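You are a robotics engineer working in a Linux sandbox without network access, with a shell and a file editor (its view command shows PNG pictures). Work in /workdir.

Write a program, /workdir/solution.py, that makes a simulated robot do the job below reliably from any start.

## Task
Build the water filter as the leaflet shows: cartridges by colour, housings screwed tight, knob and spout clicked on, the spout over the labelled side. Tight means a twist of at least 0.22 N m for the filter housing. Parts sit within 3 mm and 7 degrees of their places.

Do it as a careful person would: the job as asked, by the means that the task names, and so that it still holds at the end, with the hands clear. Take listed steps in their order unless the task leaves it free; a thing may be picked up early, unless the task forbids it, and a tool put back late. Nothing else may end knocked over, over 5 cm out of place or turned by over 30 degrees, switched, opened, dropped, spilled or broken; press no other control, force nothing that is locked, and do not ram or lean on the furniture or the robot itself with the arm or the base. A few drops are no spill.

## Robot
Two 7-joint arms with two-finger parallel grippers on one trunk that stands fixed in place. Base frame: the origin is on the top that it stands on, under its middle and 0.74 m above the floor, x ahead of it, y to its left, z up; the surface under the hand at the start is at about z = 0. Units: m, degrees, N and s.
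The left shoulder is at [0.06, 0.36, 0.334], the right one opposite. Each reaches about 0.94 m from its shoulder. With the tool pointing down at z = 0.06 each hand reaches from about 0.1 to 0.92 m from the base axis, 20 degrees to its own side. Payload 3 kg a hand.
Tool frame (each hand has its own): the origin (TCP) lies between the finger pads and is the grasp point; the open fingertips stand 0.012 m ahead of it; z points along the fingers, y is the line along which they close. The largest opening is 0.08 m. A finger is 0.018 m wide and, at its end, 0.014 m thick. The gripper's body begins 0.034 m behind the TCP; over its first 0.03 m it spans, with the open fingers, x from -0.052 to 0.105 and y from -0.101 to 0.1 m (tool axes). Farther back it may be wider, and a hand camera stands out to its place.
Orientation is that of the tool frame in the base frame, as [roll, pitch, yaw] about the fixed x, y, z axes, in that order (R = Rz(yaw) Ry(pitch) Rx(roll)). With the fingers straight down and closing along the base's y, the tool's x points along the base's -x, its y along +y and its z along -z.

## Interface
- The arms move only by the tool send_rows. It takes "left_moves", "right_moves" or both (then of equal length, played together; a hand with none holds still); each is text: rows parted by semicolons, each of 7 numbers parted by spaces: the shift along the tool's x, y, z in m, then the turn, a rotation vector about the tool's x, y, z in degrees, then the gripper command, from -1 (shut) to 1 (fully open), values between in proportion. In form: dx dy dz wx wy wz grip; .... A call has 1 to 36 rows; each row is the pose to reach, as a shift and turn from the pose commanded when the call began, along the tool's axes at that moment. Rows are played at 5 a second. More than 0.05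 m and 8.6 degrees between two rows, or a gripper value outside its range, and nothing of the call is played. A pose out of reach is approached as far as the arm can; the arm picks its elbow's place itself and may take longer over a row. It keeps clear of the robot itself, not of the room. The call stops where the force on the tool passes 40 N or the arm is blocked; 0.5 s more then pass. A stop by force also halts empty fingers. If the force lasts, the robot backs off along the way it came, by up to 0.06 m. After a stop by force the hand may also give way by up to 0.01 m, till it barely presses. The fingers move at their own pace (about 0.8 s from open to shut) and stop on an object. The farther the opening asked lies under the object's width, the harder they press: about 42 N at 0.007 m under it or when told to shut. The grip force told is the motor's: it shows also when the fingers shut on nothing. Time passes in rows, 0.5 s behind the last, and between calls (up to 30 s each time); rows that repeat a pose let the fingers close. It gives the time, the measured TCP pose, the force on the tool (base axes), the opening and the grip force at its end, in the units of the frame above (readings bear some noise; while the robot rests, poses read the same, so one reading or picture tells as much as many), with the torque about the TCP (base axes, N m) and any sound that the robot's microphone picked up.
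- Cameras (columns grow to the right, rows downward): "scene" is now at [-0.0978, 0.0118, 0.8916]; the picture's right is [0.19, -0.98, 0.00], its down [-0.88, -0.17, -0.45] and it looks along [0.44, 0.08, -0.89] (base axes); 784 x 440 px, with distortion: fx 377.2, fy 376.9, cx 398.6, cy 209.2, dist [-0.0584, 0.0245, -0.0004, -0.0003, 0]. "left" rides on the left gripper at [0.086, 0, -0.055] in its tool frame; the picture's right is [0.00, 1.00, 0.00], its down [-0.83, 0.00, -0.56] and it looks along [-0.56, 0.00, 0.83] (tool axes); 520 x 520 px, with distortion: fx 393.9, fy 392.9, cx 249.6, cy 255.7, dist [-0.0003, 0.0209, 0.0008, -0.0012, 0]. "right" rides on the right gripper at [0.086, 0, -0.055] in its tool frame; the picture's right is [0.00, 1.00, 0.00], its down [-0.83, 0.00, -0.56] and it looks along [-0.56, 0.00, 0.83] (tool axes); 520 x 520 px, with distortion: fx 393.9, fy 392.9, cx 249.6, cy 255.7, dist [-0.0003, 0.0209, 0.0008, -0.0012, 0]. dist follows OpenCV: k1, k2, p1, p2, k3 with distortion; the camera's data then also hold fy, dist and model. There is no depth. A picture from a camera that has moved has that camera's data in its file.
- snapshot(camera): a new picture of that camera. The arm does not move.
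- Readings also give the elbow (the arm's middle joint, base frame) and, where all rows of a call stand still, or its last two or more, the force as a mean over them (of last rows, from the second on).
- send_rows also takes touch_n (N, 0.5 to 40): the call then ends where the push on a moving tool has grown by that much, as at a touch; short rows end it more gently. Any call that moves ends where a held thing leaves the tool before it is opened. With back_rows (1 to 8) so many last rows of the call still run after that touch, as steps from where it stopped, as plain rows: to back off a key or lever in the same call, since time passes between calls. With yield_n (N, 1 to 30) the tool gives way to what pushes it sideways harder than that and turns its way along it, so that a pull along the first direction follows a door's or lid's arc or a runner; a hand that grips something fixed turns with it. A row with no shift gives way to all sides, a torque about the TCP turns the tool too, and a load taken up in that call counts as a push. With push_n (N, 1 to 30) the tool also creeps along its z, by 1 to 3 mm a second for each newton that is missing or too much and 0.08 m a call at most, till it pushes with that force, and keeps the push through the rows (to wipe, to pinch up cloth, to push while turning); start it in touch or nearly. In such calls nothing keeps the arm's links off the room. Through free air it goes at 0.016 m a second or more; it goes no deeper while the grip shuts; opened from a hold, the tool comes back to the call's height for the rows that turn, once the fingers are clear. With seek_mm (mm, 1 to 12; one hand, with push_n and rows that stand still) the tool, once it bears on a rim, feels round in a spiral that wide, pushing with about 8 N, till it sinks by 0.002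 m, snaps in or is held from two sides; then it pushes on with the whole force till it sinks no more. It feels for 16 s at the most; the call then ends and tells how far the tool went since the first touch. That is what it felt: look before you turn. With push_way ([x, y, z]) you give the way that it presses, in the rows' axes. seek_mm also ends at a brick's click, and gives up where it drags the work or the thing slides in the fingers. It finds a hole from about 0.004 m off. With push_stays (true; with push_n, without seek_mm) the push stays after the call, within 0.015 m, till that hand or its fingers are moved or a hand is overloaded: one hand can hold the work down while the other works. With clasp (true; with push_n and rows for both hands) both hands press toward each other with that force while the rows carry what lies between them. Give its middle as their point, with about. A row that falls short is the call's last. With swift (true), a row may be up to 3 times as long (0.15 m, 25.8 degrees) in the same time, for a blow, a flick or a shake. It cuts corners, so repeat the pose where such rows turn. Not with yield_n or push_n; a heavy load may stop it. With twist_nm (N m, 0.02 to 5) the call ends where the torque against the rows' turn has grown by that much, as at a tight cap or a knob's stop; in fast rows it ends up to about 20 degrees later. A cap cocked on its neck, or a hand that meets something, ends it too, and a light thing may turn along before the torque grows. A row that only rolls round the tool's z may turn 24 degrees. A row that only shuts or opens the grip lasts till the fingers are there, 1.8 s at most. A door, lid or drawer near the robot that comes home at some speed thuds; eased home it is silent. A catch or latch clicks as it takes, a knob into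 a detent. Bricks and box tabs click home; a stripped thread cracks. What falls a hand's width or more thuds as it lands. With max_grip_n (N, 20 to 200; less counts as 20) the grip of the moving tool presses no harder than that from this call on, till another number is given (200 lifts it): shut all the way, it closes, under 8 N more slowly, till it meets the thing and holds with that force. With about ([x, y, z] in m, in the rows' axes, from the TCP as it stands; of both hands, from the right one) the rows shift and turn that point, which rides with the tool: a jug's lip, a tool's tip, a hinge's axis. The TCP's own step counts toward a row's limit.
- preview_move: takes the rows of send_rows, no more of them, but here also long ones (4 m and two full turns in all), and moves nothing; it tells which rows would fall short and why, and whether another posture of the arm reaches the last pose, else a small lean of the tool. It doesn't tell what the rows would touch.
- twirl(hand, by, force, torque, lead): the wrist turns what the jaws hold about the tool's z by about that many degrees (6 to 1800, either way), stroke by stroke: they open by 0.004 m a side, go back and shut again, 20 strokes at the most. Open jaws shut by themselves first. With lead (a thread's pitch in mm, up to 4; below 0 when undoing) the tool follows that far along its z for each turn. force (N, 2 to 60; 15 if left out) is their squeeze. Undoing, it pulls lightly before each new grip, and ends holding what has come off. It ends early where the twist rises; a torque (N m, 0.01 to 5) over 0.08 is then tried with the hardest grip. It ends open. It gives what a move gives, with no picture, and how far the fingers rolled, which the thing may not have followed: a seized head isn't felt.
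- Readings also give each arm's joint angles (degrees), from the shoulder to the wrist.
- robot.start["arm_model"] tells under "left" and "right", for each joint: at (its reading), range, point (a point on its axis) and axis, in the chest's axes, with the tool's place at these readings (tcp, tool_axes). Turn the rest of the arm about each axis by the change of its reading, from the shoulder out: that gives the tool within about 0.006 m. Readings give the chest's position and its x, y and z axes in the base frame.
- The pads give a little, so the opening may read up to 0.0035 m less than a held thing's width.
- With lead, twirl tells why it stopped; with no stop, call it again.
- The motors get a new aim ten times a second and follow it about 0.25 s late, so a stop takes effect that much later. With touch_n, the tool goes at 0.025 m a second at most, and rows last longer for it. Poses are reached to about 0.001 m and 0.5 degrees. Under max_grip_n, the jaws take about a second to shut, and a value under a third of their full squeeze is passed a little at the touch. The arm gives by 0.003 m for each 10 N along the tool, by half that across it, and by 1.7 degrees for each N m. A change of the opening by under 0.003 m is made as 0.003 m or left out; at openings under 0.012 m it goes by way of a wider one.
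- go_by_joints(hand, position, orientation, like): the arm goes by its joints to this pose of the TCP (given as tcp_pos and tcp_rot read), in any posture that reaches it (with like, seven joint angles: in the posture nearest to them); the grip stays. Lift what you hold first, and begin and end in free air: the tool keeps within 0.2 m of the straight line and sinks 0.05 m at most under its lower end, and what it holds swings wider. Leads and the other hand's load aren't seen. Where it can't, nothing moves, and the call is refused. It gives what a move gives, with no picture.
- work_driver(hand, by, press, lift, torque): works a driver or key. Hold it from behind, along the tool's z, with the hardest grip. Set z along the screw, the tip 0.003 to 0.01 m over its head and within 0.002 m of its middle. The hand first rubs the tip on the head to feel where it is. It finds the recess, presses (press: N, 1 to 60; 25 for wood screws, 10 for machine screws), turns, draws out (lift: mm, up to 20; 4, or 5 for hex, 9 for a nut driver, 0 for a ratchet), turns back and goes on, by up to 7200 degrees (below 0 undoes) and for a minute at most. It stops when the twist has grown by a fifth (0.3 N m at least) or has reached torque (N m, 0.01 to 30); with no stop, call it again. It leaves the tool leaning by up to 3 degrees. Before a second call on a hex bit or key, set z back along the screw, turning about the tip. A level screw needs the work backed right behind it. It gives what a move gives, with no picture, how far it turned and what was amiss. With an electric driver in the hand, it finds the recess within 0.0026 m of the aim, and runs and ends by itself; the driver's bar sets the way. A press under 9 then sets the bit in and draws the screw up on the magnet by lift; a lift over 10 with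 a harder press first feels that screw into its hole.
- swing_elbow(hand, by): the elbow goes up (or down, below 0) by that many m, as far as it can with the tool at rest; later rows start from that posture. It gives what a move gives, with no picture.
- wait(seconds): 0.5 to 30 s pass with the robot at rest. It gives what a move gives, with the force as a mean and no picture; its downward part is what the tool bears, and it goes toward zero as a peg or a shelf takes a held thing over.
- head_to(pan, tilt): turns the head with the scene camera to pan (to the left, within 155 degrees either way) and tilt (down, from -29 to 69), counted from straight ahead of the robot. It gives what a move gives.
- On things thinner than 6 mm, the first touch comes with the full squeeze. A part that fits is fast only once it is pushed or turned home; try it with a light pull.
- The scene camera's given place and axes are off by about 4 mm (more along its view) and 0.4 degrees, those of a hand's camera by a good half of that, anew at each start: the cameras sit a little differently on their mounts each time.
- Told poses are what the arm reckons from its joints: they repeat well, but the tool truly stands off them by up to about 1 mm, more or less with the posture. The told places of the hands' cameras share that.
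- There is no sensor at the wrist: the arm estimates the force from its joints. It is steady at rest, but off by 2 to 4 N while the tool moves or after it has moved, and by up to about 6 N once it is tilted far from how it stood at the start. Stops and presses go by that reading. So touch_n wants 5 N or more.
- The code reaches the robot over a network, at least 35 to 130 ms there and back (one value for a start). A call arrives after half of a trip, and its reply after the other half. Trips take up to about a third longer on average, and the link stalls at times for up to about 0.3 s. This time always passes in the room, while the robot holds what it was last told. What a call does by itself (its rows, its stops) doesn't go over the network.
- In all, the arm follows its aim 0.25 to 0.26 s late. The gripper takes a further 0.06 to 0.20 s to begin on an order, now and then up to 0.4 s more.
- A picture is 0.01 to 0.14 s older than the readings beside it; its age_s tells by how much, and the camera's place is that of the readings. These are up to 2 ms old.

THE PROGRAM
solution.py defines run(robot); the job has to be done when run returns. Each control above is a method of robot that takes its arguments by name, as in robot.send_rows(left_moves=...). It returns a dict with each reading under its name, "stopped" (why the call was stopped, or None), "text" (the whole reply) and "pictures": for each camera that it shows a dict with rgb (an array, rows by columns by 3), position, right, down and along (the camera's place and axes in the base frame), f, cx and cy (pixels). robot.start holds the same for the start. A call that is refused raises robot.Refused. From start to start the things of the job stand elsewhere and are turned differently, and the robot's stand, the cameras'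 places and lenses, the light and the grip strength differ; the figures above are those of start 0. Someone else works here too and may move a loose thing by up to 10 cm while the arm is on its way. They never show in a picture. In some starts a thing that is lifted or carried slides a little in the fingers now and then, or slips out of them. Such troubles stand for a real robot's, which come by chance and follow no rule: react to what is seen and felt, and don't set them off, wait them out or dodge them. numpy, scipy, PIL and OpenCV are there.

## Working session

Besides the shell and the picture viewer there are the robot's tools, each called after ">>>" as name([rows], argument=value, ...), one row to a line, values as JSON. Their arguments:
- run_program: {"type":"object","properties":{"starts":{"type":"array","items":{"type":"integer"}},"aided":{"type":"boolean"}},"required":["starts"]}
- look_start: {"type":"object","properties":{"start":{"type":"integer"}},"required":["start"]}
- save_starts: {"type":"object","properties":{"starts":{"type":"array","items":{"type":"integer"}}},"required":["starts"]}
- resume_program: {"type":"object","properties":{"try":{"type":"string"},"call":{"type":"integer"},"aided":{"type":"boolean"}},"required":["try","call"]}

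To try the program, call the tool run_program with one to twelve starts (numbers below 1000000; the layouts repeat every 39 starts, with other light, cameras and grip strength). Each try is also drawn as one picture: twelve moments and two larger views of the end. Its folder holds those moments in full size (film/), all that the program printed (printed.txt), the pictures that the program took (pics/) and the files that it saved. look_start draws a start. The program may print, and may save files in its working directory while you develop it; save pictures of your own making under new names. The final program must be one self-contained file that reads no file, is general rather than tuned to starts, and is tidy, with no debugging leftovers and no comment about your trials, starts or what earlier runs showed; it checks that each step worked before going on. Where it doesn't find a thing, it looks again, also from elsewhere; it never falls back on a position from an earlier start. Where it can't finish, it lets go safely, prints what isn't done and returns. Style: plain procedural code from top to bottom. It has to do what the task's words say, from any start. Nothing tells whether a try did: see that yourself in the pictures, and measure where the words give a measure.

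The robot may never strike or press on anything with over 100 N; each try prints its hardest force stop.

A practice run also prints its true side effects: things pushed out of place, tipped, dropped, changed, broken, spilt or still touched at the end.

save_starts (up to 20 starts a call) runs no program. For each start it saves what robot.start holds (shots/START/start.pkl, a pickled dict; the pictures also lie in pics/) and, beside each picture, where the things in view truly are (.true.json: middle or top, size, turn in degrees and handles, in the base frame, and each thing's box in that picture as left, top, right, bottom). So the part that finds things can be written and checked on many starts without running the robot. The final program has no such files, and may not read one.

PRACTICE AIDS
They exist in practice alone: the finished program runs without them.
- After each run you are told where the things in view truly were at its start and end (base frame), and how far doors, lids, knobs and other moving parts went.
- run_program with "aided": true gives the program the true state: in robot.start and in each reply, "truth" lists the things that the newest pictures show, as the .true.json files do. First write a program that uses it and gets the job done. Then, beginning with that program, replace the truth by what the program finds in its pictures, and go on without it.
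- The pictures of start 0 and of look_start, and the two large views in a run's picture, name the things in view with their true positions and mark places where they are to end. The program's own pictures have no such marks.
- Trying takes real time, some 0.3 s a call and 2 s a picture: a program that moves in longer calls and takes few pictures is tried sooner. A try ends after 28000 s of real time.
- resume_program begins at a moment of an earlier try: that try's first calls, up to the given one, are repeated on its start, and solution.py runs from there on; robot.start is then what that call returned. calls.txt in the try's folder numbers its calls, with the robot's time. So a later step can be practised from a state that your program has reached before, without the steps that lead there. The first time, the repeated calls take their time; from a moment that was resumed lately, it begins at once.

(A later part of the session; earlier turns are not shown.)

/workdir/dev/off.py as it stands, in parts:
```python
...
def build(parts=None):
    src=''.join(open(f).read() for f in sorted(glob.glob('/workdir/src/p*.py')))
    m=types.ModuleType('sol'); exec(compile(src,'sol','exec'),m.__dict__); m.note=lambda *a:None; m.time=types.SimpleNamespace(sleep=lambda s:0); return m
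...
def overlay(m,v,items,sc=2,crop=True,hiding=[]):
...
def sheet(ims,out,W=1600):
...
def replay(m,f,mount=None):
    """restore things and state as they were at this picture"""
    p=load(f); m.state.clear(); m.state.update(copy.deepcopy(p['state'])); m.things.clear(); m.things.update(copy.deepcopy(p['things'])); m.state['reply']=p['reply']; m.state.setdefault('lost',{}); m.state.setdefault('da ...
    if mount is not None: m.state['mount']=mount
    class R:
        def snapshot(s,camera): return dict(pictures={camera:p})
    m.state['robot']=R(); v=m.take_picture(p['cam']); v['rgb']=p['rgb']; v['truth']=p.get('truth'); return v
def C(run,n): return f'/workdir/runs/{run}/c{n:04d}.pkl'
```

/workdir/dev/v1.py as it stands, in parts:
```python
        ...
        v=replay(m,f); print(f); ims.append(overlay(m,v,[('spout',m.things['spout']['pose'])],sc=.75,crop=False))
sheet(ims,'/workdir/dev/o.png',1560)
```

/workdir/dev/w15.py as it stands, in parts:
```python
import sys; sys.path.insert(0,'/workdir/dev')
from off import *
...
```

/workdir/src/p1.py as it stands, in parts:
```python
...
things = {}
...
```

```bash
cd /workdir && for s in 1 4; do echo == $s; grep "SITE\|PRINT Tr\|grip\|hold\|touch\|seek\|push\|survey\|>>\|OFF\|fit " runs/037_start$s/log.txt | cut -c1-200 | head -70; done; cat dev/x6.py; ls runs/037_start7 runs/037_start7/pics | head -80
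```

```text
== 1
8 t8 fit base | 0.76 err[0.6 6.9 -32.0] yaw 59.8/60.0 tilt 0.0/0
8 t8 fit leaflet | 0.74 ?
8 t8 fit housing 1 | 0.57 err[-0.1 -0.3 0.5] yaw 87.9/88.0 tilt 90.0/90 | 0.45 err[-0.4 -1.4 0.5] yaw -91.5/88.0 tilt 90.0/90
8 t8 fit housing 2 | 0.65 err[-0.0 0.2 0.5] yaw 95.5/96.0 tilt 90.0/90 | 0.48 err[-0.0 2.5 0.5] yaw -84.3/96.0 tilt 90.0/90
8 t8 fit housing 3 | 0.58 err[-0.7 -0.1 0.5] yaw 27.3/27.0 tilt 90.0/90 | 0.45 err[1.0 1.3 0.5] yaw -153.6/27.0 tilt 90.0/90
8 t8 fit blue cartridge | 0.70 err[-0.2 5.9 0.0] yaw 0.0/175.0 tilt 0.0/0
8 t8 fit black cartridge | 0.67 err[0.3 5.0 0.0] yaw 0.0/-84.0 tilt 0.0/0
8 t8 fit beige cartridge | 0.68 err[0.2 5.0 0.0] yaw 0.0/-56.0 tilt 0.0/0
8 t8 fit knob | 0.78 err[-0.0 5.3 0.0] yaw 0.0/0.0 tilt 0.0/0
8 t8 fit board | 0.47 ?
8 t8 fit ring 1 | 0.91 err[-1.0 5.7 -0.5] yaw 0.0/-96.0 tilt 0.0/0
8 t8 fit ring 2 | 0.91 err[-0.4 6.7 -0.5] yaw 0.0/-96.0 tilt 0.0/0
8 t8 fit ring 3 | 0.90 err[-0.9 7.0 -0.5] yaw 0.0/-96.0 tilt 0.0/0
8 t8 fit spout | 0.59 err[-0.6 6.5 -1.9] yaw -99.6/-6.0 tilt 3.1/3
31 t59 fit base | 0.85 err[-0.9 1.6 -32.0] yaw 59.9/60.0 tilt 0.0/0
31 t59 fit leaflet | 0.83 ?
31 t59 fit housing 1 | 0.68 err[-0.8 -0.9 0.5] yaw 88.2/88.0 tilt 90.0/90 | 0.54 err[-0.8 -2.0 0.5] yaw -91.4/88.0 tilt 90.0/90
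31 t59 fit housing 2 | 0.66 err[-1.1 -1.4 0.5] yaw 95.9/96.0 tilt 90.0/90 | 0.55 err[-0.9 0.4 0.5] yaw -83.8/96.0 tilt 90.0/90
31 t59 fit housing 3 | 0.72 err[-0.9 -0.9 0.5] yaw 26.9/27.0 tilt 90.0/90 | 0.54 err[0.4 -0.2 0.5] yaw -153.6/27.0 tilt 90.0/90
31 t59 fit blue cartridge | 0.75 err[-2.1 1.7 0.0] yaw 0.0/175.0 tilt 0.0/0
31 t59 fit black cartridge | 0.74 err[-1.5 1.6 0.0] yaw 0.0/-84.0 tilt 0.0/0
31 t59 fit beige cartridge | 0.69 err[-2.2 1.1 0.0] yaw 0.0/-56.0 tilt 0.0/0
31 t59 fit knob | 0.90 err[-1.7 1.2 0.0] yaw 0.0/0.0 tilt 0.0/0
31 t59 fit board | 0.49 ?
31 t59 fit ring 1 | 0.93 err[-1.9 1.2 -0.5] yaw 0.2/-96.0 tilt 0.0/0
31 t59 fit ring 2 | 0.90 err[-1.2 1.9 -0.5] yaw 0.2/-96.0 tilt 0.0/0
31 t59 fit ring 3 | 0.90 err[-1.6 1.7 -0.5] yaw 0.2/-96.0 tilt 0.0/0
31 t59 fit spout | 0.53 err[-1.4 2.0 -2.0] yaw -100.2/-6.0 tilt 3.3/3
32 t63 SITE right spout cost 0.85 lean 0 h0   [0.4644 0.0481 0.0125] [ -40.   25.   92.  114.  -25.   66. -197.] 0.0 0.0
37 t72 fit board | 0.83 err[-0.1 1.4 -16.0] yaw -96.4/-96.0 tilt 0.0/0
37 t72 fit spout | 0.48 err[-0.5 2.5 -1.7] yaw -99.4/-6.0 tilt 2.9/3
42 t80 grip right spout z 0.1504 F [-0.8, 2.2, 2.1] M [-0.23, -0.08, 0.06] gap 0.0095 27.9
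47 t86    >> send_rows ['heard: thud']
54 t96 fit base | 0.85 err[-1.0 1.4 -32.0] yaw 59.9/60.0 tilt 0.0/0
54 t96 fit leaflet | 0.75 ?
54 t96 fit housing 1 | 0.67 err[-0.9 -1.1 0.5] yaw 88.0/88.0 tilt 90.0/90 | 0.52 err[-0.9 -2.0 0.5] yaw -91.3/88.0 tilt 90.0/90
54 t96 fit housing 2 | 0.22 err[-58.4 -8.1 0.5] yaw 97.1/6.0 tilt 90.0/90 | 0.22 err[-58.4 -6.9 0.5] yaw -82.9/6.0 tilt 90.0/90
54 t96 fit housing 3 | 0.72 err[-0.6 -1.1 0.5] yaw 26.6/27.0 tilt 90.0/90 | 0.52 err[0.1 -0.6 0.5] yaw -153.7/27.0 tilt 90.0/90
54 t96 fit blue cartridge | 0.76 err[-2.1 1.5 0.0] yaw 0.0/175.0 tilt 0.0/0
54 t96 fit black cartridge | 0.73 err[-1.7 1.4 0.0] yaw 0.0/-84.0 tilt 0.0/0
54 t96 fit beige cartridge | 0.71 err[-1.9 0.8 0.0] yaw 0.0/-56.0 tilt 0.0/0
54 t96 fit knob | 0.87 err[-1.9 0.9 0.0] yaw 0.0/0.0 tilt 0.0/0
54 t96 fit board | 0.51 ?
54 t96 fit ring 1 | 0.91 err[-1.9 1.5 -0.5] yaw 0.2/-96.0 tilt 0.0/0
54 t96 fit ring 2 | 0.91 err[-1.1 1.2 -0.5] yaw 0.2/-96.0 tilt 0.0/0
54 t96 fit ring 3 | 0.92 err[-1.5 1.9 -0.5] yaw 0.2/-96.0 tilt 0.0/0
64 t112 fit base | 0.73 err[-0.9 1.6 -32.0] yaw 59.9/60.0 tilt 0.0/0
64 t112 fit leaflet | 0.77 ?
64 t112 fit housing 1 | 0.65 err[-1.0 -1.1 0.5] yaw 88.1/88.0 tilt 90.0/90 | 0.46 err[-0.8 -2.1 0.5] yaw -91.2/88.0 tilt 90.0/90
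64 t112 fit housing 3 | 0.60 err[-1.0 -0.9 0.5] yaw 26.8/27.0 tilt 90.0/90 | 0.44 err[-1.5 -0.7 0.5] yaw -153.4/27.0 tilt 90.0/90
64 t112 fit blue cartridge | 0.73 err[-1.7 1.5 0.0] yaw 0.0/175.0 tilt 0.0/0
64 t112 fit black cartridge | 0.71 err[-1.7 1.4 0.0] yaw 0.0/-84.0 tilt 0.0/0
64 t112 fit beige cartridge | 0.65 err[-1.2 0.9 0.0] yaw 0.0/-56.0 tilt 0.0/0
64 t112 fit knob | 0.88 err[-1.6 1.7 0.0] yaw 0.0/0.0 tilt 0.0/0
64 t112 fit board | 0.66 ?
64 t112 fit ring 1 | 0.87 err[-1.7 1.8 -0.5] yaw -0.5/-96.0 tilt 0.0/0
64 t112 fit ring 2 | 0.70 err[-0.8 1.3 -0.5] yaw -0.5/-96.0 tilt 0.0/0
64 t112 fit ring 3 | 0.68 err[-1.2 1.9 -0.5] yaw -0.5/-96.0 tilt 0.0/0
64 t112 fit housing 2 | 0.61 err[-1.8 -2.5 0.5] yaw 96.7/6.0 tilt 90.0/90 | 0.70 err[-1.1 -0.9 -3.6] yaw 96.9/6.0 tilt 89.0/90
64 t112 fit housing 2 | 0.60 err[-2.0 -0.6 0.5] yaw -83.2/6.0 tilt 90.0/90 | 0.62 err[-1.8 -0.0 -1.0] yaw -83.1/6.0 tilt 91.2/90
64 t112 fit housing 2 | 0.70 err[-1.1 -0.9 0.4] yaw 96.9/6.0 tilt 89.0/90 | 0.60 err[-2.0 -0.6 0.5] yaw -83.2/6.0 tilt 90.0/90
64 t112 fit housing 2 | 0.59 err[-1.6 -1.7 -1.1] yaw 95.8/6.0 tilt 93.9/90 | 0.70 err[-1.1 -0.8 -3.8] yaw 96.9/6.0 tilt 89.1/90
64 t112 fit housing 2 | 0.55 err[-1.5 -1.5 -1.1] yaw -84.4/6.0 tilt 86.1/90 | 0.60 err[-1.0 -2.5 -2.5] yaw -84.8/6.0 tilt 84.0/90
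64 t112 fit housing 2 | 0.70 err[-1.1 -0.8 0.2] yaw 96.9/6.0 tilt 89.1/90 | 0.55 err[-1.5 -1.5 -1.1] yaw -84.4/6.0 tilt 86.1/90
64 t112 fit housing 2 | 0.59 err[-1.6 -1.6 -1.4] yaw 95.9/6.0 tilt 94.2/90 | 0.70 err[-1.1 -0.8 -3.7] yaw 96.8/6.0 tilt 89.2/90
64 t112 fit housing 2 | 0.55 err[-1.4 -1.7 -1.4] yaw -84.5/6.0 tilt 85.8/90 | 0.59 err[-1.1 -2.5 -2.6] yaw -84.8/6.0 tilt 84.2/90
64 t112 fit housing 2 | 0.70 err[-1.1 -0.8 0.3] yaw 96.8/6.0 tilt 89.2/90 | 0.55 err[-1.4 -1.7 -1.4] yaw -84.5/6.0 tilt 85.8/90
64 t112 fit housing 2 | 0.50 err[-2.9 -2.1 2.5] yaw 93.5/6.0 tilt 98.3/90 | 0.67 err[-1.4 -1.5 -1.8] yaw 96.7/6.0 tilt 90.9/90
64 t112 fit housing 2 | 0.53 err[-2.7 -4.0 2.5] yaw -86.3/6.0 tilt 81.7/90 | 0.61 err[-1.3 -2.9 -1.5] yaw -84.9/6.0 tilt 83.6/90
64 t112 fit housing 2 | 0.67 err[-1.4 -1.5 -0.8] yaw 96.7/6.0 tilt 90.9/90 | 0.61 err[-1.3 -2.9 -1.5] yaw -84.9/6.0 tilt 83.6/90
== 4
8 t8 fit base | 0.68 err[2.1 1.1 -32.0] yaw 95.1/95.0 tilt 0.0/0
8 t8 fit leaflet | 0.64 ?
8 t8 fit housing 1 | 0.77 err[1.0 0.4 0.5] yaw 15.3/106.0 tilt 90.0/90 | 0.61 err[2.6 1.3 0.5] yaw -165.3/106.0 tilt 90.0/90
8 t8 fit housing 2 | 0.75 err[3.2 1.1 0.5] yaw 102.1/103.0 tilt 90.0/90 | 0.61 err[3.4 -0.8 0.5] yaw -78.1/103.0 tilt 90.0/90
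8 t8 fit housing 3 | 0.72 err[2.1 -0.2 0.5] yaw 149.9/150.0 tilt 90.0/90 | 0.57 err[0.5 0.5 0.5] yaw -30.1/150.0 tilt 90.0/90
8 t8 fit blue cartridge | 0.64 err[-0.9 -3.1 0.0] yaw 0.0/-87.0 tilt 0.0/0
8 t8 fit black cartridge | 0.63 err[-0.7 -2.6 0.0] yaw 0.0/96.0 tilt 0.0/0
8 t8 fit beige cartridge | 0.59 err[-0.7 -2.9 0.0] yaw 0.0/-81.0 tilt 0.0/0
8 t8 fit knob | 0.44 err[0.8 -1.0 0.0] yaw 0.0/-27.0 tilt 0.0/0
8 t8 fit board | 0.61 ?
8 t8 fit ring 1 | 0.82 err[3.2 1.9 -0.5] yaw 0.0/-99.0 tilt 0.0/0
8 t8 fit ring 2 | 0.88 err[2.6 1.9 -0.5] yaw 0.0/-99.0 tilt 0.0/0
8 t8 fit ring 3 | 0.72 err[1.6 0.9 -0.5] yaw 0.0/-99.0 tilt 0.0/0
8 t8 fit spout | 0.47 err[4.8 5.6 -2.1] yaw -97.8/-9.0 tilt 3.4/3
32 t68 fit base | 0.80 err[-0.6 0.2 -32.0] yaw 95.2/95.0 tilt 0.0/0
32 t68 fit leaflet | 0.82 ?
32 t68 fit housing 1 | 0.83 err[-0.8 0.2 0.5] yaw 15.4/106.0 tilt 90.0/90 | 0.58 err[0.7 0.7 0.5] yaw -164.3/106.0 tilt 90.0/90
32 t68 fit housing 2 | 0.88 err[-0.8 0.6 0.5] yaw 103.0/103.0 tilt 90.0/90 | 0.64 err[-0.8 -0.2 0.5] yaw -77.5/103.0 tilt 90.0/90
32 t68 fit housing 3 | 0.86 err[-0.9 0.9 0.5] yaw 149.9/150.0 tilt 90.0/90 | 0.59 err[1.1 0.2 0.5] yaw -29.5/150.0 tilt 90.0/90
32 t68 fit blue cartridge | 0.72 err[-2.0 0.2 0.0] yaw 0.0/-87.0 tilt 0.0/0
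32 t68 fit black cartridge | 0.72 err[-1.3 0.9 0.0] yaw 0.0/96.0 tilt 0.0/0
32 t68 fit beige cartridge | 0.62 err[-1.5 0.6 0.0] yaw 0.0/-81.0 tilt 0.0/0
32 t68 fit knob | 0.85 err[-2.3 0.1 0.0] yaw 0.0/-27.0 tilt 0.0/0
32 t68 fit board | 0.60 ?
32 t68 fit ring 1 | 0.85 err[-0.3 0.0 -0.5] yaw -0.3/-99.0 tilt 0.0/0
32 t68 fit ring 2 | 0.90 err[-0.6 0.3 -0.5] yaw -0.3/-99.0 tilt 0.0/0
32 t68 fit ring 3 | 0.91 err[-2.8 0.4 -0.5] yaw -0.3/-99.0 tilt 0.0/0
32 t68 fit spout | 0.47 err[1.4 4.8 -2.0] yaw -97.2/-9.0 tilt 3.3/3
33 t72 SITE left spout cost 0.52 lean 0 h0   [ 0.4479 -0.15    0.0125] [ 57.  18.  -3.  91.  -2.  73. -43.] 0.0 0.0
36 t77 fit board | 0.76 err[0.7 1.2 -16.0] yaw -99.3/-99.0 tilt 0.0/0
36 t77 fit spout | 0.48 err[0.3 2.0 -2.0] yaw -99.6/-9.0 tilt 3.3/3
41 t86 grip left spout z 0.1504 F [1.0, -1.4, 1.4] M [0.14, -0.23, 0.04] gap 0.0094 33.5
46 t93    >> send_rows ['heard: thud']
52 t100 fit base | 0.83 err[-0.9 0.2 -32.0] yaw 95.2/95.0 tilt 0.0/0
52 t100 fit leaflet | 0.80 ?
52 t100 fit housing 1 | 0.83 err[-1.2 0.1 0.5] yaw 15.4/106.0 tilt 90.0/90 | 0.58 err[0.4 0.8 0.5] yaw -164.7/106.0 tilt 90.0/90
52 t100 fit housing 2 | 0.86 err[-1.1 0.6 0.5] yaw 103.0/103.0 tilt 90.0/90 | 0.64 err[-1.2 -0.2 0.5] yaw -77.0/103.0 tilt 90.0/90
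52 t100 fit housing 3 | 0.85 err[-1.3 0.9 0.5] yaw 149.9/150.0 tilt 90.0/90 | 0.58 err[0.6 0.2 0.5] yaw -29.6/150.0 tilt 90.0/90
52 t100 fit blue cartridge | 0.72 err[-1.8 0.5 0.0] yaw 0.0/-87.0 tilt 0.0/0
52 t100 fit black cartridge | 0.71 err[-0.9 0.9 0.0] yaw 0.0/96.0 tilt 0.0/0
52 t100 fit beige cartridge | 0.63 err[-1.4 0.8 0.0] yaw 0.0/-81.0 tilt 0.0/0
52 t100 fit knob | 0.87 err[-1.9 0.5 0.0] yaw 0.0/-27.0 tilt 0.0/0
52 t100 fit board | 0.55 ?
52 t100 fit ring 1 | 0.83 err[-0.9 -0.6 -0.5] yaw -0.8/-99.0 tilt 0.0/0
52 t100 fit ring 2 | 0.91 err[-0.9 -0.0 -0.5] yaw -0.8/-99.0 tilt 0.0/0
52 t100 fit ring 3 | 0.91 err[-2.5 0.3 -0.5] yaw -0.8/-99.0 tilt 0.0/0
62 t117 fit base | 0.80 err[-1.0 0.3 -32.0] yaw 95.2/95.0 tilt 0.0/0
62 t117 fit leaflet | 0.82 ?
62 t117 fit housing 1 | 0.81 err[-1.1 0.3 0.5] yaw 15.3/106.0 tilt 90.0/90 | 0.51 err[-2.6 0.6 0.5] yaw -164.9/106.0 tilt 90.0/90
62 t117 fit housing 2 | 0.86 err[-1.1 0.7 0.5] yaw 103.0/103.0 tilt 90.0/90 | 0.63 err[-1.1 -0.3 0.5] yaw -77.2/103.0 tilt 90.0/90
62 t117 fit housing 3 | 0.86 err[-1.2 1.0 0.5] yaw 149.8/150.0 tilt 90.0/90 | 0.58 err[0.2 -0.1 0.5] yaw -30.4/150.0 tilt 90.0/90
62 t117 fit blue cartridge | 0.69 err[-1.3 0.5 0.0] yaw 0.0/-87.0 tilt 0.0/0
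62 t117 fit black cartridge | 0.67 err[0.1 0.9 0.0] yaw 0.0/96.0 tilt 0.0/0
62 t117 fit beige cartridge | 0.62 err[-1.2 0.5 0.0] yaw 0.0/-81.0 tilt 0.0/0
62 t117 fit knob | 0.77 err[-1.6 0.3 0.0] yaw 0.0/-27.0 tilt 0.0/0
62 t117 fit board | 0.64 ?
62 t117 fit ring 1 | 0.86 err[-1.0 -0.2 -0.5] yaw -0.4/-99.0 tilt 0.0/0
62 t117 fit ring 2 | 0.87 err[-1.3 -0.1 -0.5] yaw -0.4/-99.0 tilt 0.0/0
62 t117 fit ring 3 | 0.86 err[-1.6 0.5 -0.5] yaw -0.4/-99.0 tilt 0.0/0
62 t117 fit spout | 0.25 err[21.1 44.0 78.3] yaw -109.2/114.0 tilt 2.7/98
62 t117 fit spout | 0.26 err[31.5 42.2 78.5] yaw -91.8/114.0 tilt 2.6/98
62 t117 fit spout | 0.22 err[58.4 49.8 77.9] yaw -50.4/114.0 tilt 3.4/98
62 t117 fit spout | 0.22 err[60.2 52.5 78.2] yaw -44.3/114.0 tilt 2.9/98
62 t117 fit spout | 0.23 err[69.4 66.7 78.0] yaw -18.1/114.0 tilt 3.2/98
62 t117 fit spout | 0.21 err[70.6 76.7 78.3] yaw -2.8/114.0 tilt 2.8/98
62 t117 fit spout | 0.22 err[68.2 91.5 78.4] yaw 19.7/114.0 tilt 2.7/98
62 t117 fit spout | 0.20 err[58.7 106.1 78.2] yaw 46.5/114.0 tilt 2.9/98
62 t117 fit spout | 0.28 err[44.8 114.7 78.0] yaw 72.7/114.0 tilt 3.3/98
62 t117 fit spout | 0.32 err[37.6 116.6 77.8] yaw 83.2/114.0 tilt 3.6/98
62 t117 fit spout | 0.30 err[20.3 112.2 78.6] yaw 110.4/114.0 tilt 2.4/98

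# ---- probe: spout dropped at random, and fitted askew
R4 = {}
def seed(): return R4.setdefault('R', np.random.default_rng(int(state['robot'].start['pictures']['scene']['f'] * 1e4)))
def once(key):
    if key in R4: return False
    R4[key] = 1; return True
SP = shift(SOCKET, 0, 0.042) @ turn(Z, -90)
def t_spout():
    if once('spout'):
        take(['spout'], SP); h = state['load']['hand']
        slide(h, shift(*seed().normal(0, 0.015, 2) - [0.02, 0], -0.1 * seed().random()) @ tool_pose(h)); let_go(); call('wait', seconds=1); lose('spout'); survey()
        R4['off'] = seed().choice([0, 0, -10, 8]); log('OFF', R4['off'])
    install(['spout'], SP @ turn(Z, R4['off'])); mark_fitted('spout', SP); aim_spout()
STEPS[1:] = [('spout', t_spout)]
runs/037_start7:
c0006.pkl
c0007.pkl
c0008.pkl
c0011.pkl
c0013.pkl
c0015.pkl
c0017.pkl
c0021.pkl
c0023.pkl
c0027.pkl
c0030.pkl
c0033.pkl
c0034.pkl
c0035.pkl
c0039.pkl
c0053.pkl
c0054.pkl
c0055.pkl
c0058.pkl
c0060.pkl
c0063.pkl
c0065.pkl
c0068.pkl
c0071.pkl
c0078.pkl
c0082.pkl
c0085.pkl
c0088.pkl
c0089.pkl
c0090.pkl
c0093.pkl
c0095.pkl
c0098.pkl
c0100.pkl
c0103.pkl
c0106.pkl
c0115.pkl
c0123.pkl
c0126.pkl
c0127.pkl
c0128.pkl
c0131.pkl
c0134.pkl
c0136.pkl
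c0142.pkl
c0143.pkl
c0144.pkl
c0147.pkl
c0155.pkl
c0156.pkl
c0157.pkl
c0158.pkl
c0159.pkl
c0160.pkl
c0161.pkl
c0162.pkl
c0163.pkl
c0164.pkl
c0165.pkl
c0166.pkl
c0169.pkl
c0173.pkl
c0176.pkl
calls.txt
film
film.png
log.txt
pics
printed.txt
solution.py

runs/037_start7/pics:
000_left.json
000_left.png
000_right.json
000_right.png
000_scene.json
000_scene.png
007_left.json
```

```bash
cd /workdir && cat dev/hooks.py 2>/dev/null | head -150; ls dev; cat dev/off.py
```

```text
# ================= dev hooks
import pickle, copy, traceback
np.set_printoptions(precision=4, suppress=True, linewidth=220)
LOG = []; DEV = {'calls': 0, 'truth': [], 'pic': 0}
KEY = {'leaflet': 'leaflet', 'base': 'filter base', 'board': 'board', 'ring': 'sealing ring', 'housing': 'housing', 'knob': 'knob', 'spout': 'spout', 'beige cartridge': 'sediment', 'black cartridge': 'carbon', 'blue cartridge': 'mineral'}
def log(*a):
    open('log.txt', 'a').write('%d t%.0f ' % (DEV['calls'], state['reply']['time']) + ' '.join(str(x) for x in a) + '\n')
def mm(v): return '[' + ' '.join('%.1f' % (1000 * x) for x in v) + ']'
def true_of(name, pose):
    kind = kind_of(name); c = (pose @ shift(z=SIZE.get(kind, (0, 0))[1] / 2))[:3, 3]
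    if kind == 'spout': c = (pose @ shift(0.033, 0, 0.0825))[:3, 3]
    t = min([t for t in DEV['truth'] if KEY.get(name, KEY.get(kind)) in t['name']], key=lambda t: np.linalg.norm(c - t['centre']), default=None)
    return c, t
def err(name, pose):
    c, t = true_of(name, pose)
    if t is None: return '?'
    yaw = np.degrees(np.arctan2(pose[1, 0], pose[0, 0])) if tilt_of(pose) < 45 else np.degrees(np.arctan2(pose[1, 2], pose[0, 2]))
    return 'err' + mm(c - t['centre']) + ' yaw %.1f/%s tilt %.1f/%s' % (yaw, t['yaw'], tilt_of(pose), t['tilt'])
class Spy:
    def __init__(s, robot): s.r = robot; s.start = robot.start; s.Refused = robot.Refused
    def __getattr__(s, control):
        def go(**a):
            DEV['calls'] += 1
            r = getattr(s.r, control)(**a)
            if control == 'snapshot':
                DEV['truth'] = r.get('truth') or []
                p = dict(r['pictures'][a['camera']]); p['png'] = cv2.imencode('.png', p.pop('rgb'))[1]
                pickle.dump(dict(p, truth=r.get('truth'), reply={k: v for k, v in state['reply'].items() if k not in ('pictures', 'truth')}, cam=a['camera'], things=things,
                                 state={k: v for k, v in state.items() if k not in ('robot', 'reply')}), open('c%04d.pkl' % DEV['calls'], 'wb'))
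            else:
                extra = [l[:200] for l in r['text'].split('\n') if l and not l.startswith(('time', 'left_', 'right_', 'chest', 'head pan', 'left joint', 'right joint', 'stops so'))]
                if extra: log('   >>', control, extra)
            return r
        return go
def feel(h):
    r = state['reply']; return 'z %.4f F %s M %s gap %s %s' % (r[h + '_tcp_pos'][2], r[h + '_ft_force'], r[h + '_moment'], r[h + '_finger_gap'], r[h + '_grip_force'])
def note(what, *a):
    if what == 'find': log(what, a[0], '%.2f' % a[1])
    elif what == 'fit': log(what, a[0], *['| %.2f %s' % (f[2], err(a[0], f[0])) for f in a[1]])
    elif what == 'hold': log(what, a[0], '%.2f %.2f' % (a[3][0][2], a[3][1][2]), err(a[0], a[1]), 'change', (as_motion(inverse(tool_pose(state['load']['hand'])) @ a[1] @ inverse(state['load']['hold'])) * [1e3, 1e3, 1e3, 1, 1, 1]).round(1))
    elif what == 'seat': log(what, a[0], 'tilted %.2f flat %.2f' % (a[2], a[3]), err(a[0], a[1]))
    elif what == 'peek':
        if 'truth' in state['robot'].start:
            state['robot'].snapshot(camera=a[0]); t = true_of(a[1], things[a[1]]['pose'])[1]; log(what, t and (t['centre'], t['tilt']), tool_pose(a[0])[:3, 3], feel(a[0]), joints(a[0]).round())
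    elif what == 'down': log(what, mm(tool_pose(a[0])[:3, 3] - a[1][:3, 3]), feel(a[0]))
    elif what == 'survey': log(what, a[0], [(n, things[n]['pose'][:3, 3].round(3).tolist(), round(tilt_of(things[n]['pose']))) for n in state['lost'] if n in things])
    elif what in ('grip', 'touch', 'seek', 'push'): log(what, a[0], a[1] if isinstance(a[1], str) else '%.1f' % (1000 * a[1]), feel(a[0]))
    elif what == 'twist': log(what, '%.0f' % a[2], 'sum %.0f' % things[a[1]]['turned'], str(a[3])[:12], feel(a[0]), joints(a[0]).round())
    elif what in ('over', 'fitted'):
        if 'truth' in state['robot'].start:
            state['robot'].snapshot(camera=a[0]); c, t = true_of(a[1], things[a[1]]['pose']); b = true_of('base', things['base']['pose'])[1]
            if t and b:
                B = shift(*b['centre'][:2]) @ things['base']['pose'] @ inverse(things['base']['pose']) @ turn(Z, np.degrees(np.arctan2(things['base']['pose'][1, 0], things['base']['pose'][0, 0])))
                log(what, a[1], 'true offset', mm(np.array(t['centre']) - true_of(a[1], B @ a[2])[0]), 'tilt', t['tilt'], 'yaw', t['yaw'])
    else: log(what, *a)
_go_to = go_to
def go_to(site):
    if 'top' in site: log('SITE pass', site['hand'], 'cost %.2f' % site['cost'], site['above'].round(), site['taking'].round()); return _go_to(site)
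    log('SITE', site['hand'], site['name'], 'cost %.2f' % site['cost'], ('lean %d' % np.degrees(np.arctan2(site['hold'][0, 2], -site['hold'][2, 2])) if site['hold'] is not None else 'SHOVE'), ('h%d' % [h is site['hold'] for h in HOLDS['spout']].index(True) if site['name'] == 'spout' and any(h is site['hold'] for h in HOLDS['spout']) else ''), 'aside' + mm(site['aside']) if site['aside'].any() else '', 'daring' * state['daring'], site['pose'][:3, 3], site['above'].round(), site['back'], site['ahead']); _go_to(site)
_print = print
def print(*a): log('PRINT', *a); _print(*a)
_run = run
def run(robot):
    try: _run(Spy(robot))
    except Exception: print(traceback.format_exc()[-300:])
    _print('calls', DEV['calls'], 'time', state['reply']['time'], 'cpu', round(time.process_time()))
D1.pkl
data.py
e1.py
e10.py
e11.py
e12.py
e13.py
e14.py
e15.py
e16.py
e17.py
e18.py
e19.py
e2.py
e3.py
e4.py
e5.py
e6.py
e7.py
e8.py
e9.py
ed.py
final.py
final_v1.py
hooks.py
lib0.py
lint.py
mk.sh
mont.py
o.png
off.py
t1.py
t10.py
t11.py
t12.py
t13.py
t14.py
t15.py
t16.py
t17.py
t18.py
t19.py
t2.py
t20.py
t21.py
t3.py
t4.py
t5.py
t6.py
t7.py
t8.py
t9.py
truth.py
u1.py
u2.py
u3.py
u4.py
u5.py
u6.py
u7.py
v1.py
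v2.py
v3.py
v4.py
v5.py
vis0.py
w1.py
w10.py
w11.py
w12.py
w13.py
w14.py
w15.py
w16.py
w2.py
w3.py
w4.py
w5.py
w6.py
w7.py
w8.py
w9.py
x1.py
x2.py
x3.py
x4.py
x5.py
x6.py
yaws.json
import sys,pickle,glob,types,numpy as np,cv2
np.set_printoptions(precision=4,suppress=True,linewidth=220)
def build(parts=None):
    src=''.join(open(f).read() for f in sorted(glob.glob('/workdir/src/p*.py')))
    m=types.ModuleType('sol'); exec(compile(src,'sol','exec'),m.__dict__); m.note=lambda *a:None; m.time=types.SimpleNamespace(sleep=lambda s:0); return m
def load(f):
    p=pickle.load(open(f,'rb'))
    if 'png' in p: p['rgb']=cv2.imdecode(p['png'],1)
    return p
def reset(m):
    m.state.clear(); m.things.clear(); m.state.update(wood={},mount={},random=np.random.default_rng(0),load=None,lost={},balked=[])
def view(m,p,cam=None):
    cam=cam or p.get('cam','right')
    class R:
        def snapshot(s,camera): return dict(p.get('reply',{}),pictures={camera:p})
    m.state['robot']=R()
    if 'reply' not in p:
        old=m.robot_solids
        if 'tool' in p:
            T=np.eye(4); T[:3,3],T[:3,:3]=p['tool']; m.robot_solids=lambda c:m.placed(T,m.fingers(p['gap']))
        else: m.robot_solids=lambda c:[]
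        m.state['wood'].setdefault(cam,np.array([.55,.05,4.6]))
        v=m.take_picture(cam); m.robot_solids=old
    else: m.state['reply']=p['reply']; v=m.take_picture(cam)
    v['rgb']=p['rgb']; v['truth']=p.get('truth'); return v
def overlay(m,v,items,sc=2,crop=True,hiding=[]):
    im=cv2.resize(v['rgb'][:,:,::-1],None,fx=sc,fy=sc,interpolation=cv2.INTER_CUBIC); U=[]
    for kind,T in items:
        P,N=m.outline_points(v,kind,T,hiding); uv=(m.project(v,m.apply(T,P))+.5)*sc-.5; U.append(uv)
        for q in uv: cv2.circle(im,(int(round(q[0])),int(round(q[1]))),1 if sc>2 else 0,(0,255,0),-1)
    U=np.vstack(U)
    if crop and len(U):
        a=(U.min(0)-25).clip(0).astype(int); b=(U.max(0)+25).astype(int); im=im[a[1]:b[1],a[0]:b[0]]
    return im
def sheet(ims,out,W=1600):
    rows=[];cur=[];w=0
    for i in ims:
        if w+i.shape[1]>W and cur: rows.append(cur);cur=[];w=0
        cur.append(i[:,:W]);w+=i.shape[1]
    rows.append(cur); R=[]
    for r in rows:
        H=max(i.shape[0] for i in r); x=np.hstack([cv2.copyMakeBorder(i,0,H-i.shape[0],0,0,0) for i in r]); R.append(cv2.copyMakeBorder(x,0,0,0,max(0,W-x.shape[1]),0)[:,:W])
    cv2.imwrite(out,np.vstack(R))
import copy,json
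def replay(m,f,mount=None):
    """restore things and state as they were at this picture"""
    p=load(f); m.state.clear(); m.state.update(copy.deepcopy(p['state'])); m.things.clear(); m.things.update(copy.deepcopy(p['things'])); m.state['reply']=p['reply']; m.state.setdefault('lost',{}); m.state.setdefault('daring',0); m.state.setdefault('begun',True); m.state.setdefault('balked',[])
    if mount is not None: m.state['mount']=mount
    class R:
        def snapshot(s,camera): return dict(pictures={camera:p})
    m.state['robot']=R(); v=m.take_picture(p['cam']); v['rgb']=p['rgb']; v['truth']=p.get('truth'); return v
def C(run,n): return f'/workdir/runs/{run}/c{n:04d}.pkl'
```

```bash
cd /workdir && for s in 1 4; do echo == $s; grep "SITE\|PRINT Tr\| grip \| hold \|touch \|seek \|push \|survey\|>>\|OFF\|over \|fitted" runs/037_start$s/log.txt | cut -c1-170; grep "fit spout" runs/037_start$s/log.txt | tail -3; done
cat > dev/t22.py <<'E'
import sys; sys.path.insert(0,'/workdir/dev')
from off import *
m=build(); ims=[]
for n in (115,123,131,134):
    v=replay(m,C('037_start7',n)); T=m.things['spout']['pose']
    ims.append(overlay(m,v,[('spout' if n==115 else 'collar',T)],sc=1,crop=False)[:,:520])
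sheet(ims,'/workdir/dev/o.png',1040)
E
python3 dev/t22.py
```

```text
== 1
32 t63 SITE right spout cost 0.85 lean 0 h0   [0.4644 0.0481 0.0125] [ -40.   25.   92.  114.  -25.   66. -197.] 0.0 0.0
42 t80 grip right spout z 0.1504 F [-0.8, 2.2, 2.1] M [-0.23, -0.08, 0.06] gap 0.0095 27.9
47 t86    >> send_rows ['heard: thud']
64 t112 survey [] [('spout', [0.444, 0.081, 0.01], 92), ('housing 2', [0.529, -0.209, 0.027], 89)]
64 t112 OFF 0
65 t144 SITE left spout cost 0.52 lean -90 h12   [0.4444 0.081  0.0104] [ 44.   4.   2. 130.  -3.  48. -53.] 0.0 0.0
69 t153 SITE left spout cost 0.73 lean -115 h88   [0.4426 0.0815 0.0284] [ 40.  -3.  -1. 138.  22.  41. -76.] 0.0 0.0
78 t164 grip left spout z 0.0272 F [1.1, -0.3, 4.1] M [0.26, 0.06, -0.16] gap 0.009 27.6
79 t167 SITE pass left cost 0.59 [  -5.  -46.   35.  161.  103.   75. -114.] [ 28. -48.   2. 148.  45.  63.  14.]
83 t173 hold spout 0.47 0.47 err[0.3 0.4 0.3] yaw -179.1/-87.0 tilt 42.5/44 change [-0.1  0.1  1.1 -0.9 -2.7 -0.2]
86 t178 grip right spout z 0.4364 F [0.5, 1.0, 2.9] M [-0.42, -0.03, 0.03] gap 0.0095 27.7
88 t182 SITE right spout cost 0.32 lean 0 h1   [0.3106 0.2585 0.042 ] [ 67.  21.   1.  88.  -0.  72. -82.] 0.0 0.0
91 t188 hold spout 0.00 0.00 err[-1.3 0.1 -1.5] yaw -30.0/61.0 tilt 0.1/1 change [ 0. -0.  0.  0.  0.  0.]
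91 t188 PRINT Trouble: the spout has turned in the fingers
96 t193 SITE right spout cost 0.50 lean 0 h1   [0.3109 0.2586 0.042 ] [ 67.  21.   1.  87.  -0.  72. -82.] 0.0 0.0
99 t201 hold spout 0.00 0.00 err[-0.9 0.1 -1.1] yaw -30.1/60.0 tilt 0.3/0 change [-0. -0.  0.  0.  0. -0.]
99 t201 PRINT Trouble: the spout has turned in the fingers
104 t206 SITE right spout cost 0.30 lean 0 h1   [0.4646 0.0484 0.0125] [ 49.   3.  -4. 111.   0.  65.  -9.] 0.0 0.0
107 t215 hold spout 0.00 0.00 err[-0.2 0.6 -0.5] yaw -126.3/-36.0 tilt 0.3/0 change [-0. -0. -0.  0.  0. -0.]
110 t219    >> send_rows ["stopped in row 6 (right hand): the force on the tool changed by as much as was asked; the commanded pose now lies on the row's line, as far alo
110 t221 touch right 16.1 z 0.1666 F [-0.4, 0.5, -1.4] M [-0.11, -0.01, 0.04] gap 0.0095 28.0
111 t221    >> send_rows ['the right tool went since the first touch: [-0.0005, 0.0027, -0.0009]']
111 t239 seek right 0.0 z 0.1501 F [-2.7, -0.7, 10.9] M [-0.09, -0.27, 0.03] gap 0.0095 28.2
112 t239    >> send_rows ["stopped in row 4 (right hand): the force on the tool changed by as much as was asked; the commanded pose now lies on the row's line, as far alo
112 t240 touch right -0.3 z 0.1502 F [-0.7, 0.0, 1.9] M [0.04, -0.33, -0.07] gap 0.0095 27.8
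131 t267 survey [] [('housing 2', [0.528, -0.21, 0.027], 90), ('spout', [0.462, 0.049, 0.012], 3)]
132 t291 SITE right spout cost 1.19 lean 0 h0   [0.4619 0.0485 0.0125] [  40.    1.    5.  115.    1.   62. -191.] 0.0 0.0
139 t306 grip right spout z 0.1505 F [-0.5, 2.1, 1.3] M [-0.21, -0.02, -0.06] gap 0.0095 27.6
142 t311 SITE right spout cost 0.67 lean 0 h0   [0.3107 0.2586 0.042 ] [67. 21.  1. 87. -0. 72. 98.] 0.0 0.0
144 t319 hold spout 0.61 0.34 err[-1.6 1.0 -0.8] yaw -29.8/61.0 tilt 0.7/1 change [-0.   0.4  0.  -0.6  0.4  0. ]
147 t323 hold spout 0.63 0.32 err[-1.7 0.6 -1.4] yaw -30.6/60.0 tilt 0.3/1 change [ 0.  -0.1  0.   0.1 -0.3  0. ]
149 t325 over spout true offset [1.4 -0.9 32.5] tilt 1 yaw 61.0
151 t327    >> send_rows ["stopped in row 6 (right hand): the force on the tool changed by as much as was asked; the commanded pose now lies on the row's line, as far alo
151 t329 touch right -3.2 z 0.1788 F [-4.2, 0.1, 2.3] M [0.22, -0.28, 0.01] gap 0.0095 27.9
152 t329    >> send_rows ['heard: snap']
152 t331 push right 22.0 z 0.1774 F [-5.4, -6.2, 22.1] M [-0.3, -0.14, -0.03] gap 0.0095 27.4
156 t336 fitted spout true offset [0.4 0.1 -0.5] tilt 0 yaw 60.0
157 t337 SITE right spout cost 0.45 lean 0 h0   [0.3124 0.2569 0.042 ] [67. 20.  0. 88. -0. 72. 98.] 0.0 0.0
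131 t267 fit spout | 0.36 err[34.7 9.2 40.0] yaw 76.6/-35.0 tilt 59.1/3
134 t298 fit spout | 0.47 err[0.8 2.0 -1.5] yaw -126.1/-35.0 tilt 2.5/3
158 t337 fit spout | 0.39 err[-0.4 0.8 0.5] yaw -29.2/60.0 tilt 0.0/0
== 4
33 t72 SITE left spout cost 0.52 lean 0 h0   [ 0.4479 -0.15    0.0125] [ 57.  18.  -3.  91.  -2.  73. -43.] 0.0 0.0
41 t86 grip left spout z 0.1504 F [1.0, -1.4, 1.4] M [0.14, -0.23, 0.04] gap 0.0094 33.5
46 t93    >> send_rows ['heard: thud']
62 t117 survey [] [('spout', [0.408, -0.143, 0.024], 96)]
62 t117 OFF 8
63 t146 SITE right spout cost 0.75 lean 165 h68   [ 0.4084 -0.1429  0.0243] [-14. -27.  28. 166.  69.  23. 111.] 0.0 0.0
72 t160 grip right spout z 0.0188 F [-0.4, 4.0, 0.7] M [-0.17, 0.14, 0.07] gap 0.0086 32.9
73 t162 SITE right spout cost 0.55 lean 165 h68   [ 0.7066 -0.4334  0.009 ] [ -18.   -0.   -2.  142.  -50.   16. -109.] 0.0 0.0
78 t173    >> send_rows ["stopped in row 6 (right hand): the force on the tool changed by as much as was asked; the commanded pose now lies on the row's line, as far alon
97 t203 survey [] [('spout', [0.705, -0.432, 0.01], 92)]
98 t230 SITE right spout cost 0.63 lean -90 h4   [ 0.7046 -0.4322  0.0104] [ 26.  24. -38. 108.  21.  54. 112.] 0.0 0.0
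107 t243 grip right spout z 0.0156 F [0.7, 1.5, -0.4] M [-0.09, 0.21, -0.04] gap 0.017 33.4
108 t246 SITE pass right cost 0.49 [ 44. -37.  -2. 159.  55.  39. -86.] [ 29. -47.   1. 148.  45.  62.  14.]
112 t255 hold spout 0.48 0.48 err[-0.3 1.3 0.1] yaw 1.6/90.0 tilt 44.3/45 change [ 0.   0.   0.4 -2.  -0.6  0. ]
115 t261 grip left spout z 0.4344 F [-0.8, 1.0, -3.2] M [-0.3, -0.21, -0.24] gap 0.0094 32.7
117 t264 SITE left spout cost 0.20 lean 0 h0   [0.2863 0.008  0.042 ] [ 56. -23.   1. 140.   0.  64.  70.] 0.0 0.0
120 t269 hold spout 0.50 0.39 err[-3.0 1.3 -0.3] yaw 13.2/102.0 tilt 1.8/1 change [-0.2 -0.1  0.   0.1  2.1  0. ]
123 t273 hold spout 0.53 0.24 err[-2.1 1.2 -0.1] yaw 12.8/101.0 tilt 0.7/3 change [ 0.   0.   0.  -0.2 -0.3  0. ]
125 t276 over spout true offset [1.7 0.0 32.5] tilt 2 yaw 101.0
126 t276    >> send_rows ["stopped in row 6 (left hand): the force on the tool changed by as much as was asked; the commanded pose now lies on the row's line, as far alon
126 t278 touch left 14.3 z 0.1963 F [-0.2, -0.5, -1.3] M [0.06, 0.08, -0.1] gap 0.0094 33.2
127 t278    >> send_rows ['the left tool went since the first touch: [0.0003, 0.0024, -0.0012]']
127 t295 seek left 0.0 z 0.1952 F [-0.9, -0.8, 6.0] M [-0.23, 0.1, -0.07] gap 0.0094 32.7
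128 t295    >> send_rows ["stopped in row 3 (left hand): the force on the tool changed by as much as was asked; the commanded pose now lies on the row's line, as far alon
128 t296 touch left 13.3 z 0.1953 F [0.1, -0.2, 0.3] M [-0.02, 0.05, -0.1] gap 0.0094 33.5
129 t296    >> send_rows ['the left tool went since the first touch: [0.0055, -0.0008, -0.0015]']
129 t314 seek left 0.0 z 0.1936 F [0.9, 1.0, 6.1] M [0.25, 0.14, -0.24] gap 0.0094 32.9
130 t314    >> send_rows ["stopped in row 3 (left hand): the force on the tool changed by as much as was asked; the commanded pose now lies on the row's line, as far alon
130 t315 touch left 11.7 z 0.1937 F [0.4, -0.1, -0.5] M [-0.09, 0.06, -0.1] gap 0.0094 33.1
130 t315 PRINT Trouble: the spout does not go into its seat
136 t321 SITE left spout cost 0.44 lean -1    [0.2868 0.0078 0.042 ] [ 65. -24.  -7. 140.  -5.  63.  74.] 0.0 0.0
139 t329 hold spout 0.59 0.36 err[-1.5 0.6 -2.8] yaw 13.3/101.0 tilt 2.6/1 change [-0.2 -0.1  0.   0.2  2.4 -0. ]
142 t334 hold spout 0.60 0.32 err[-0.8 1.0 -3.3] yaw 13.0/101.0 tilt 0.1/2 change [-0.   0.   0.  -0.1  0.1  0. ]
144 t336 over spout true offset [-0.2 0.0 34.5] tilt 2 yaw 101.0
145 t336    >> send_rows ["stopped in row 7 (left hand): the force on the tool changed by as much as was asked; the commanded pose now lies on the row's line, as far alon
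145 t338 touch left 11.6 z 0.1936 F [-0.5, 0.0, -0.1] M [0.08, 0.09, -0.2] gap 0.0094 33.5
146 t338    >> send_rows ['the left tool went since the first touch: [0.0008, -0.0032, -0.0157]', 'stopped in row 4 (left hand): it sank and bears again, or is held from 
146 t344 seek left 0.0 z 0.1778 F [0.2, -0.8, -0.5] M [0.11, -0.04, -0.29] gap 0.0094 32.5
147 t344    >> send_rows ["stopped in row 2 (left hand): the force on the tool changed by as much as was asked; the commanded pose now lies on the row's line, as far alon
147 t345 touch left -4.2 z 0.1778 F [0.0, -0.7, -0.2] M [0.16, 0.0, -0.21] gap 0.0094 33.0
148 t345    >> send_rows ['heard: snap']
148 t347 push left 22.0 z 0.1765 F [-1.1, 7.5, 21.5] M [0.17, 0.02, -0.14] gap 0.0094 33.7
152 t352 fitted spout true offset [-0.2 0.0 -0.5] tilt 0 yaw 103.0
153 t353 SITE left spout cost 0.22 lean 0 h0   [0.2869 0.0086 0.042 ] [ 59. -23.  -2. 140.  -1.  64.  62.] 0.0 0.0
160 t363    >> send_rows ['heard: pop']
160 t364 push left 6.5 z 0.1801 F [-0.1, -0.3, -1.1] M [-0.02, 0.07, -0.23] gap 0.0094 33.2
161 t364    >> send_rows ['heard: snap']
163 t369 SITE right spout cost 0.28 lean 0 h1   [0.2868 0.0083 0.042 ] [  66.  -21.   -8.  137.   -3.   63. -124.] 0.0 0.0
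103 t237 fit spout | 0.50 err[0.0 -0.2 -0.9] yaw -135.7/45.0 tilt 92.3/92
155 t354 fit spout | 0.50 err[-0.9 -0.2 0.5] yaw 11.2/103.0 tilt 0.0/0
166 t375 fit spout | 0.47 err[-0.7 -0.3 1.5] yaw 5.6/96.0 tilt 0.0/0
```

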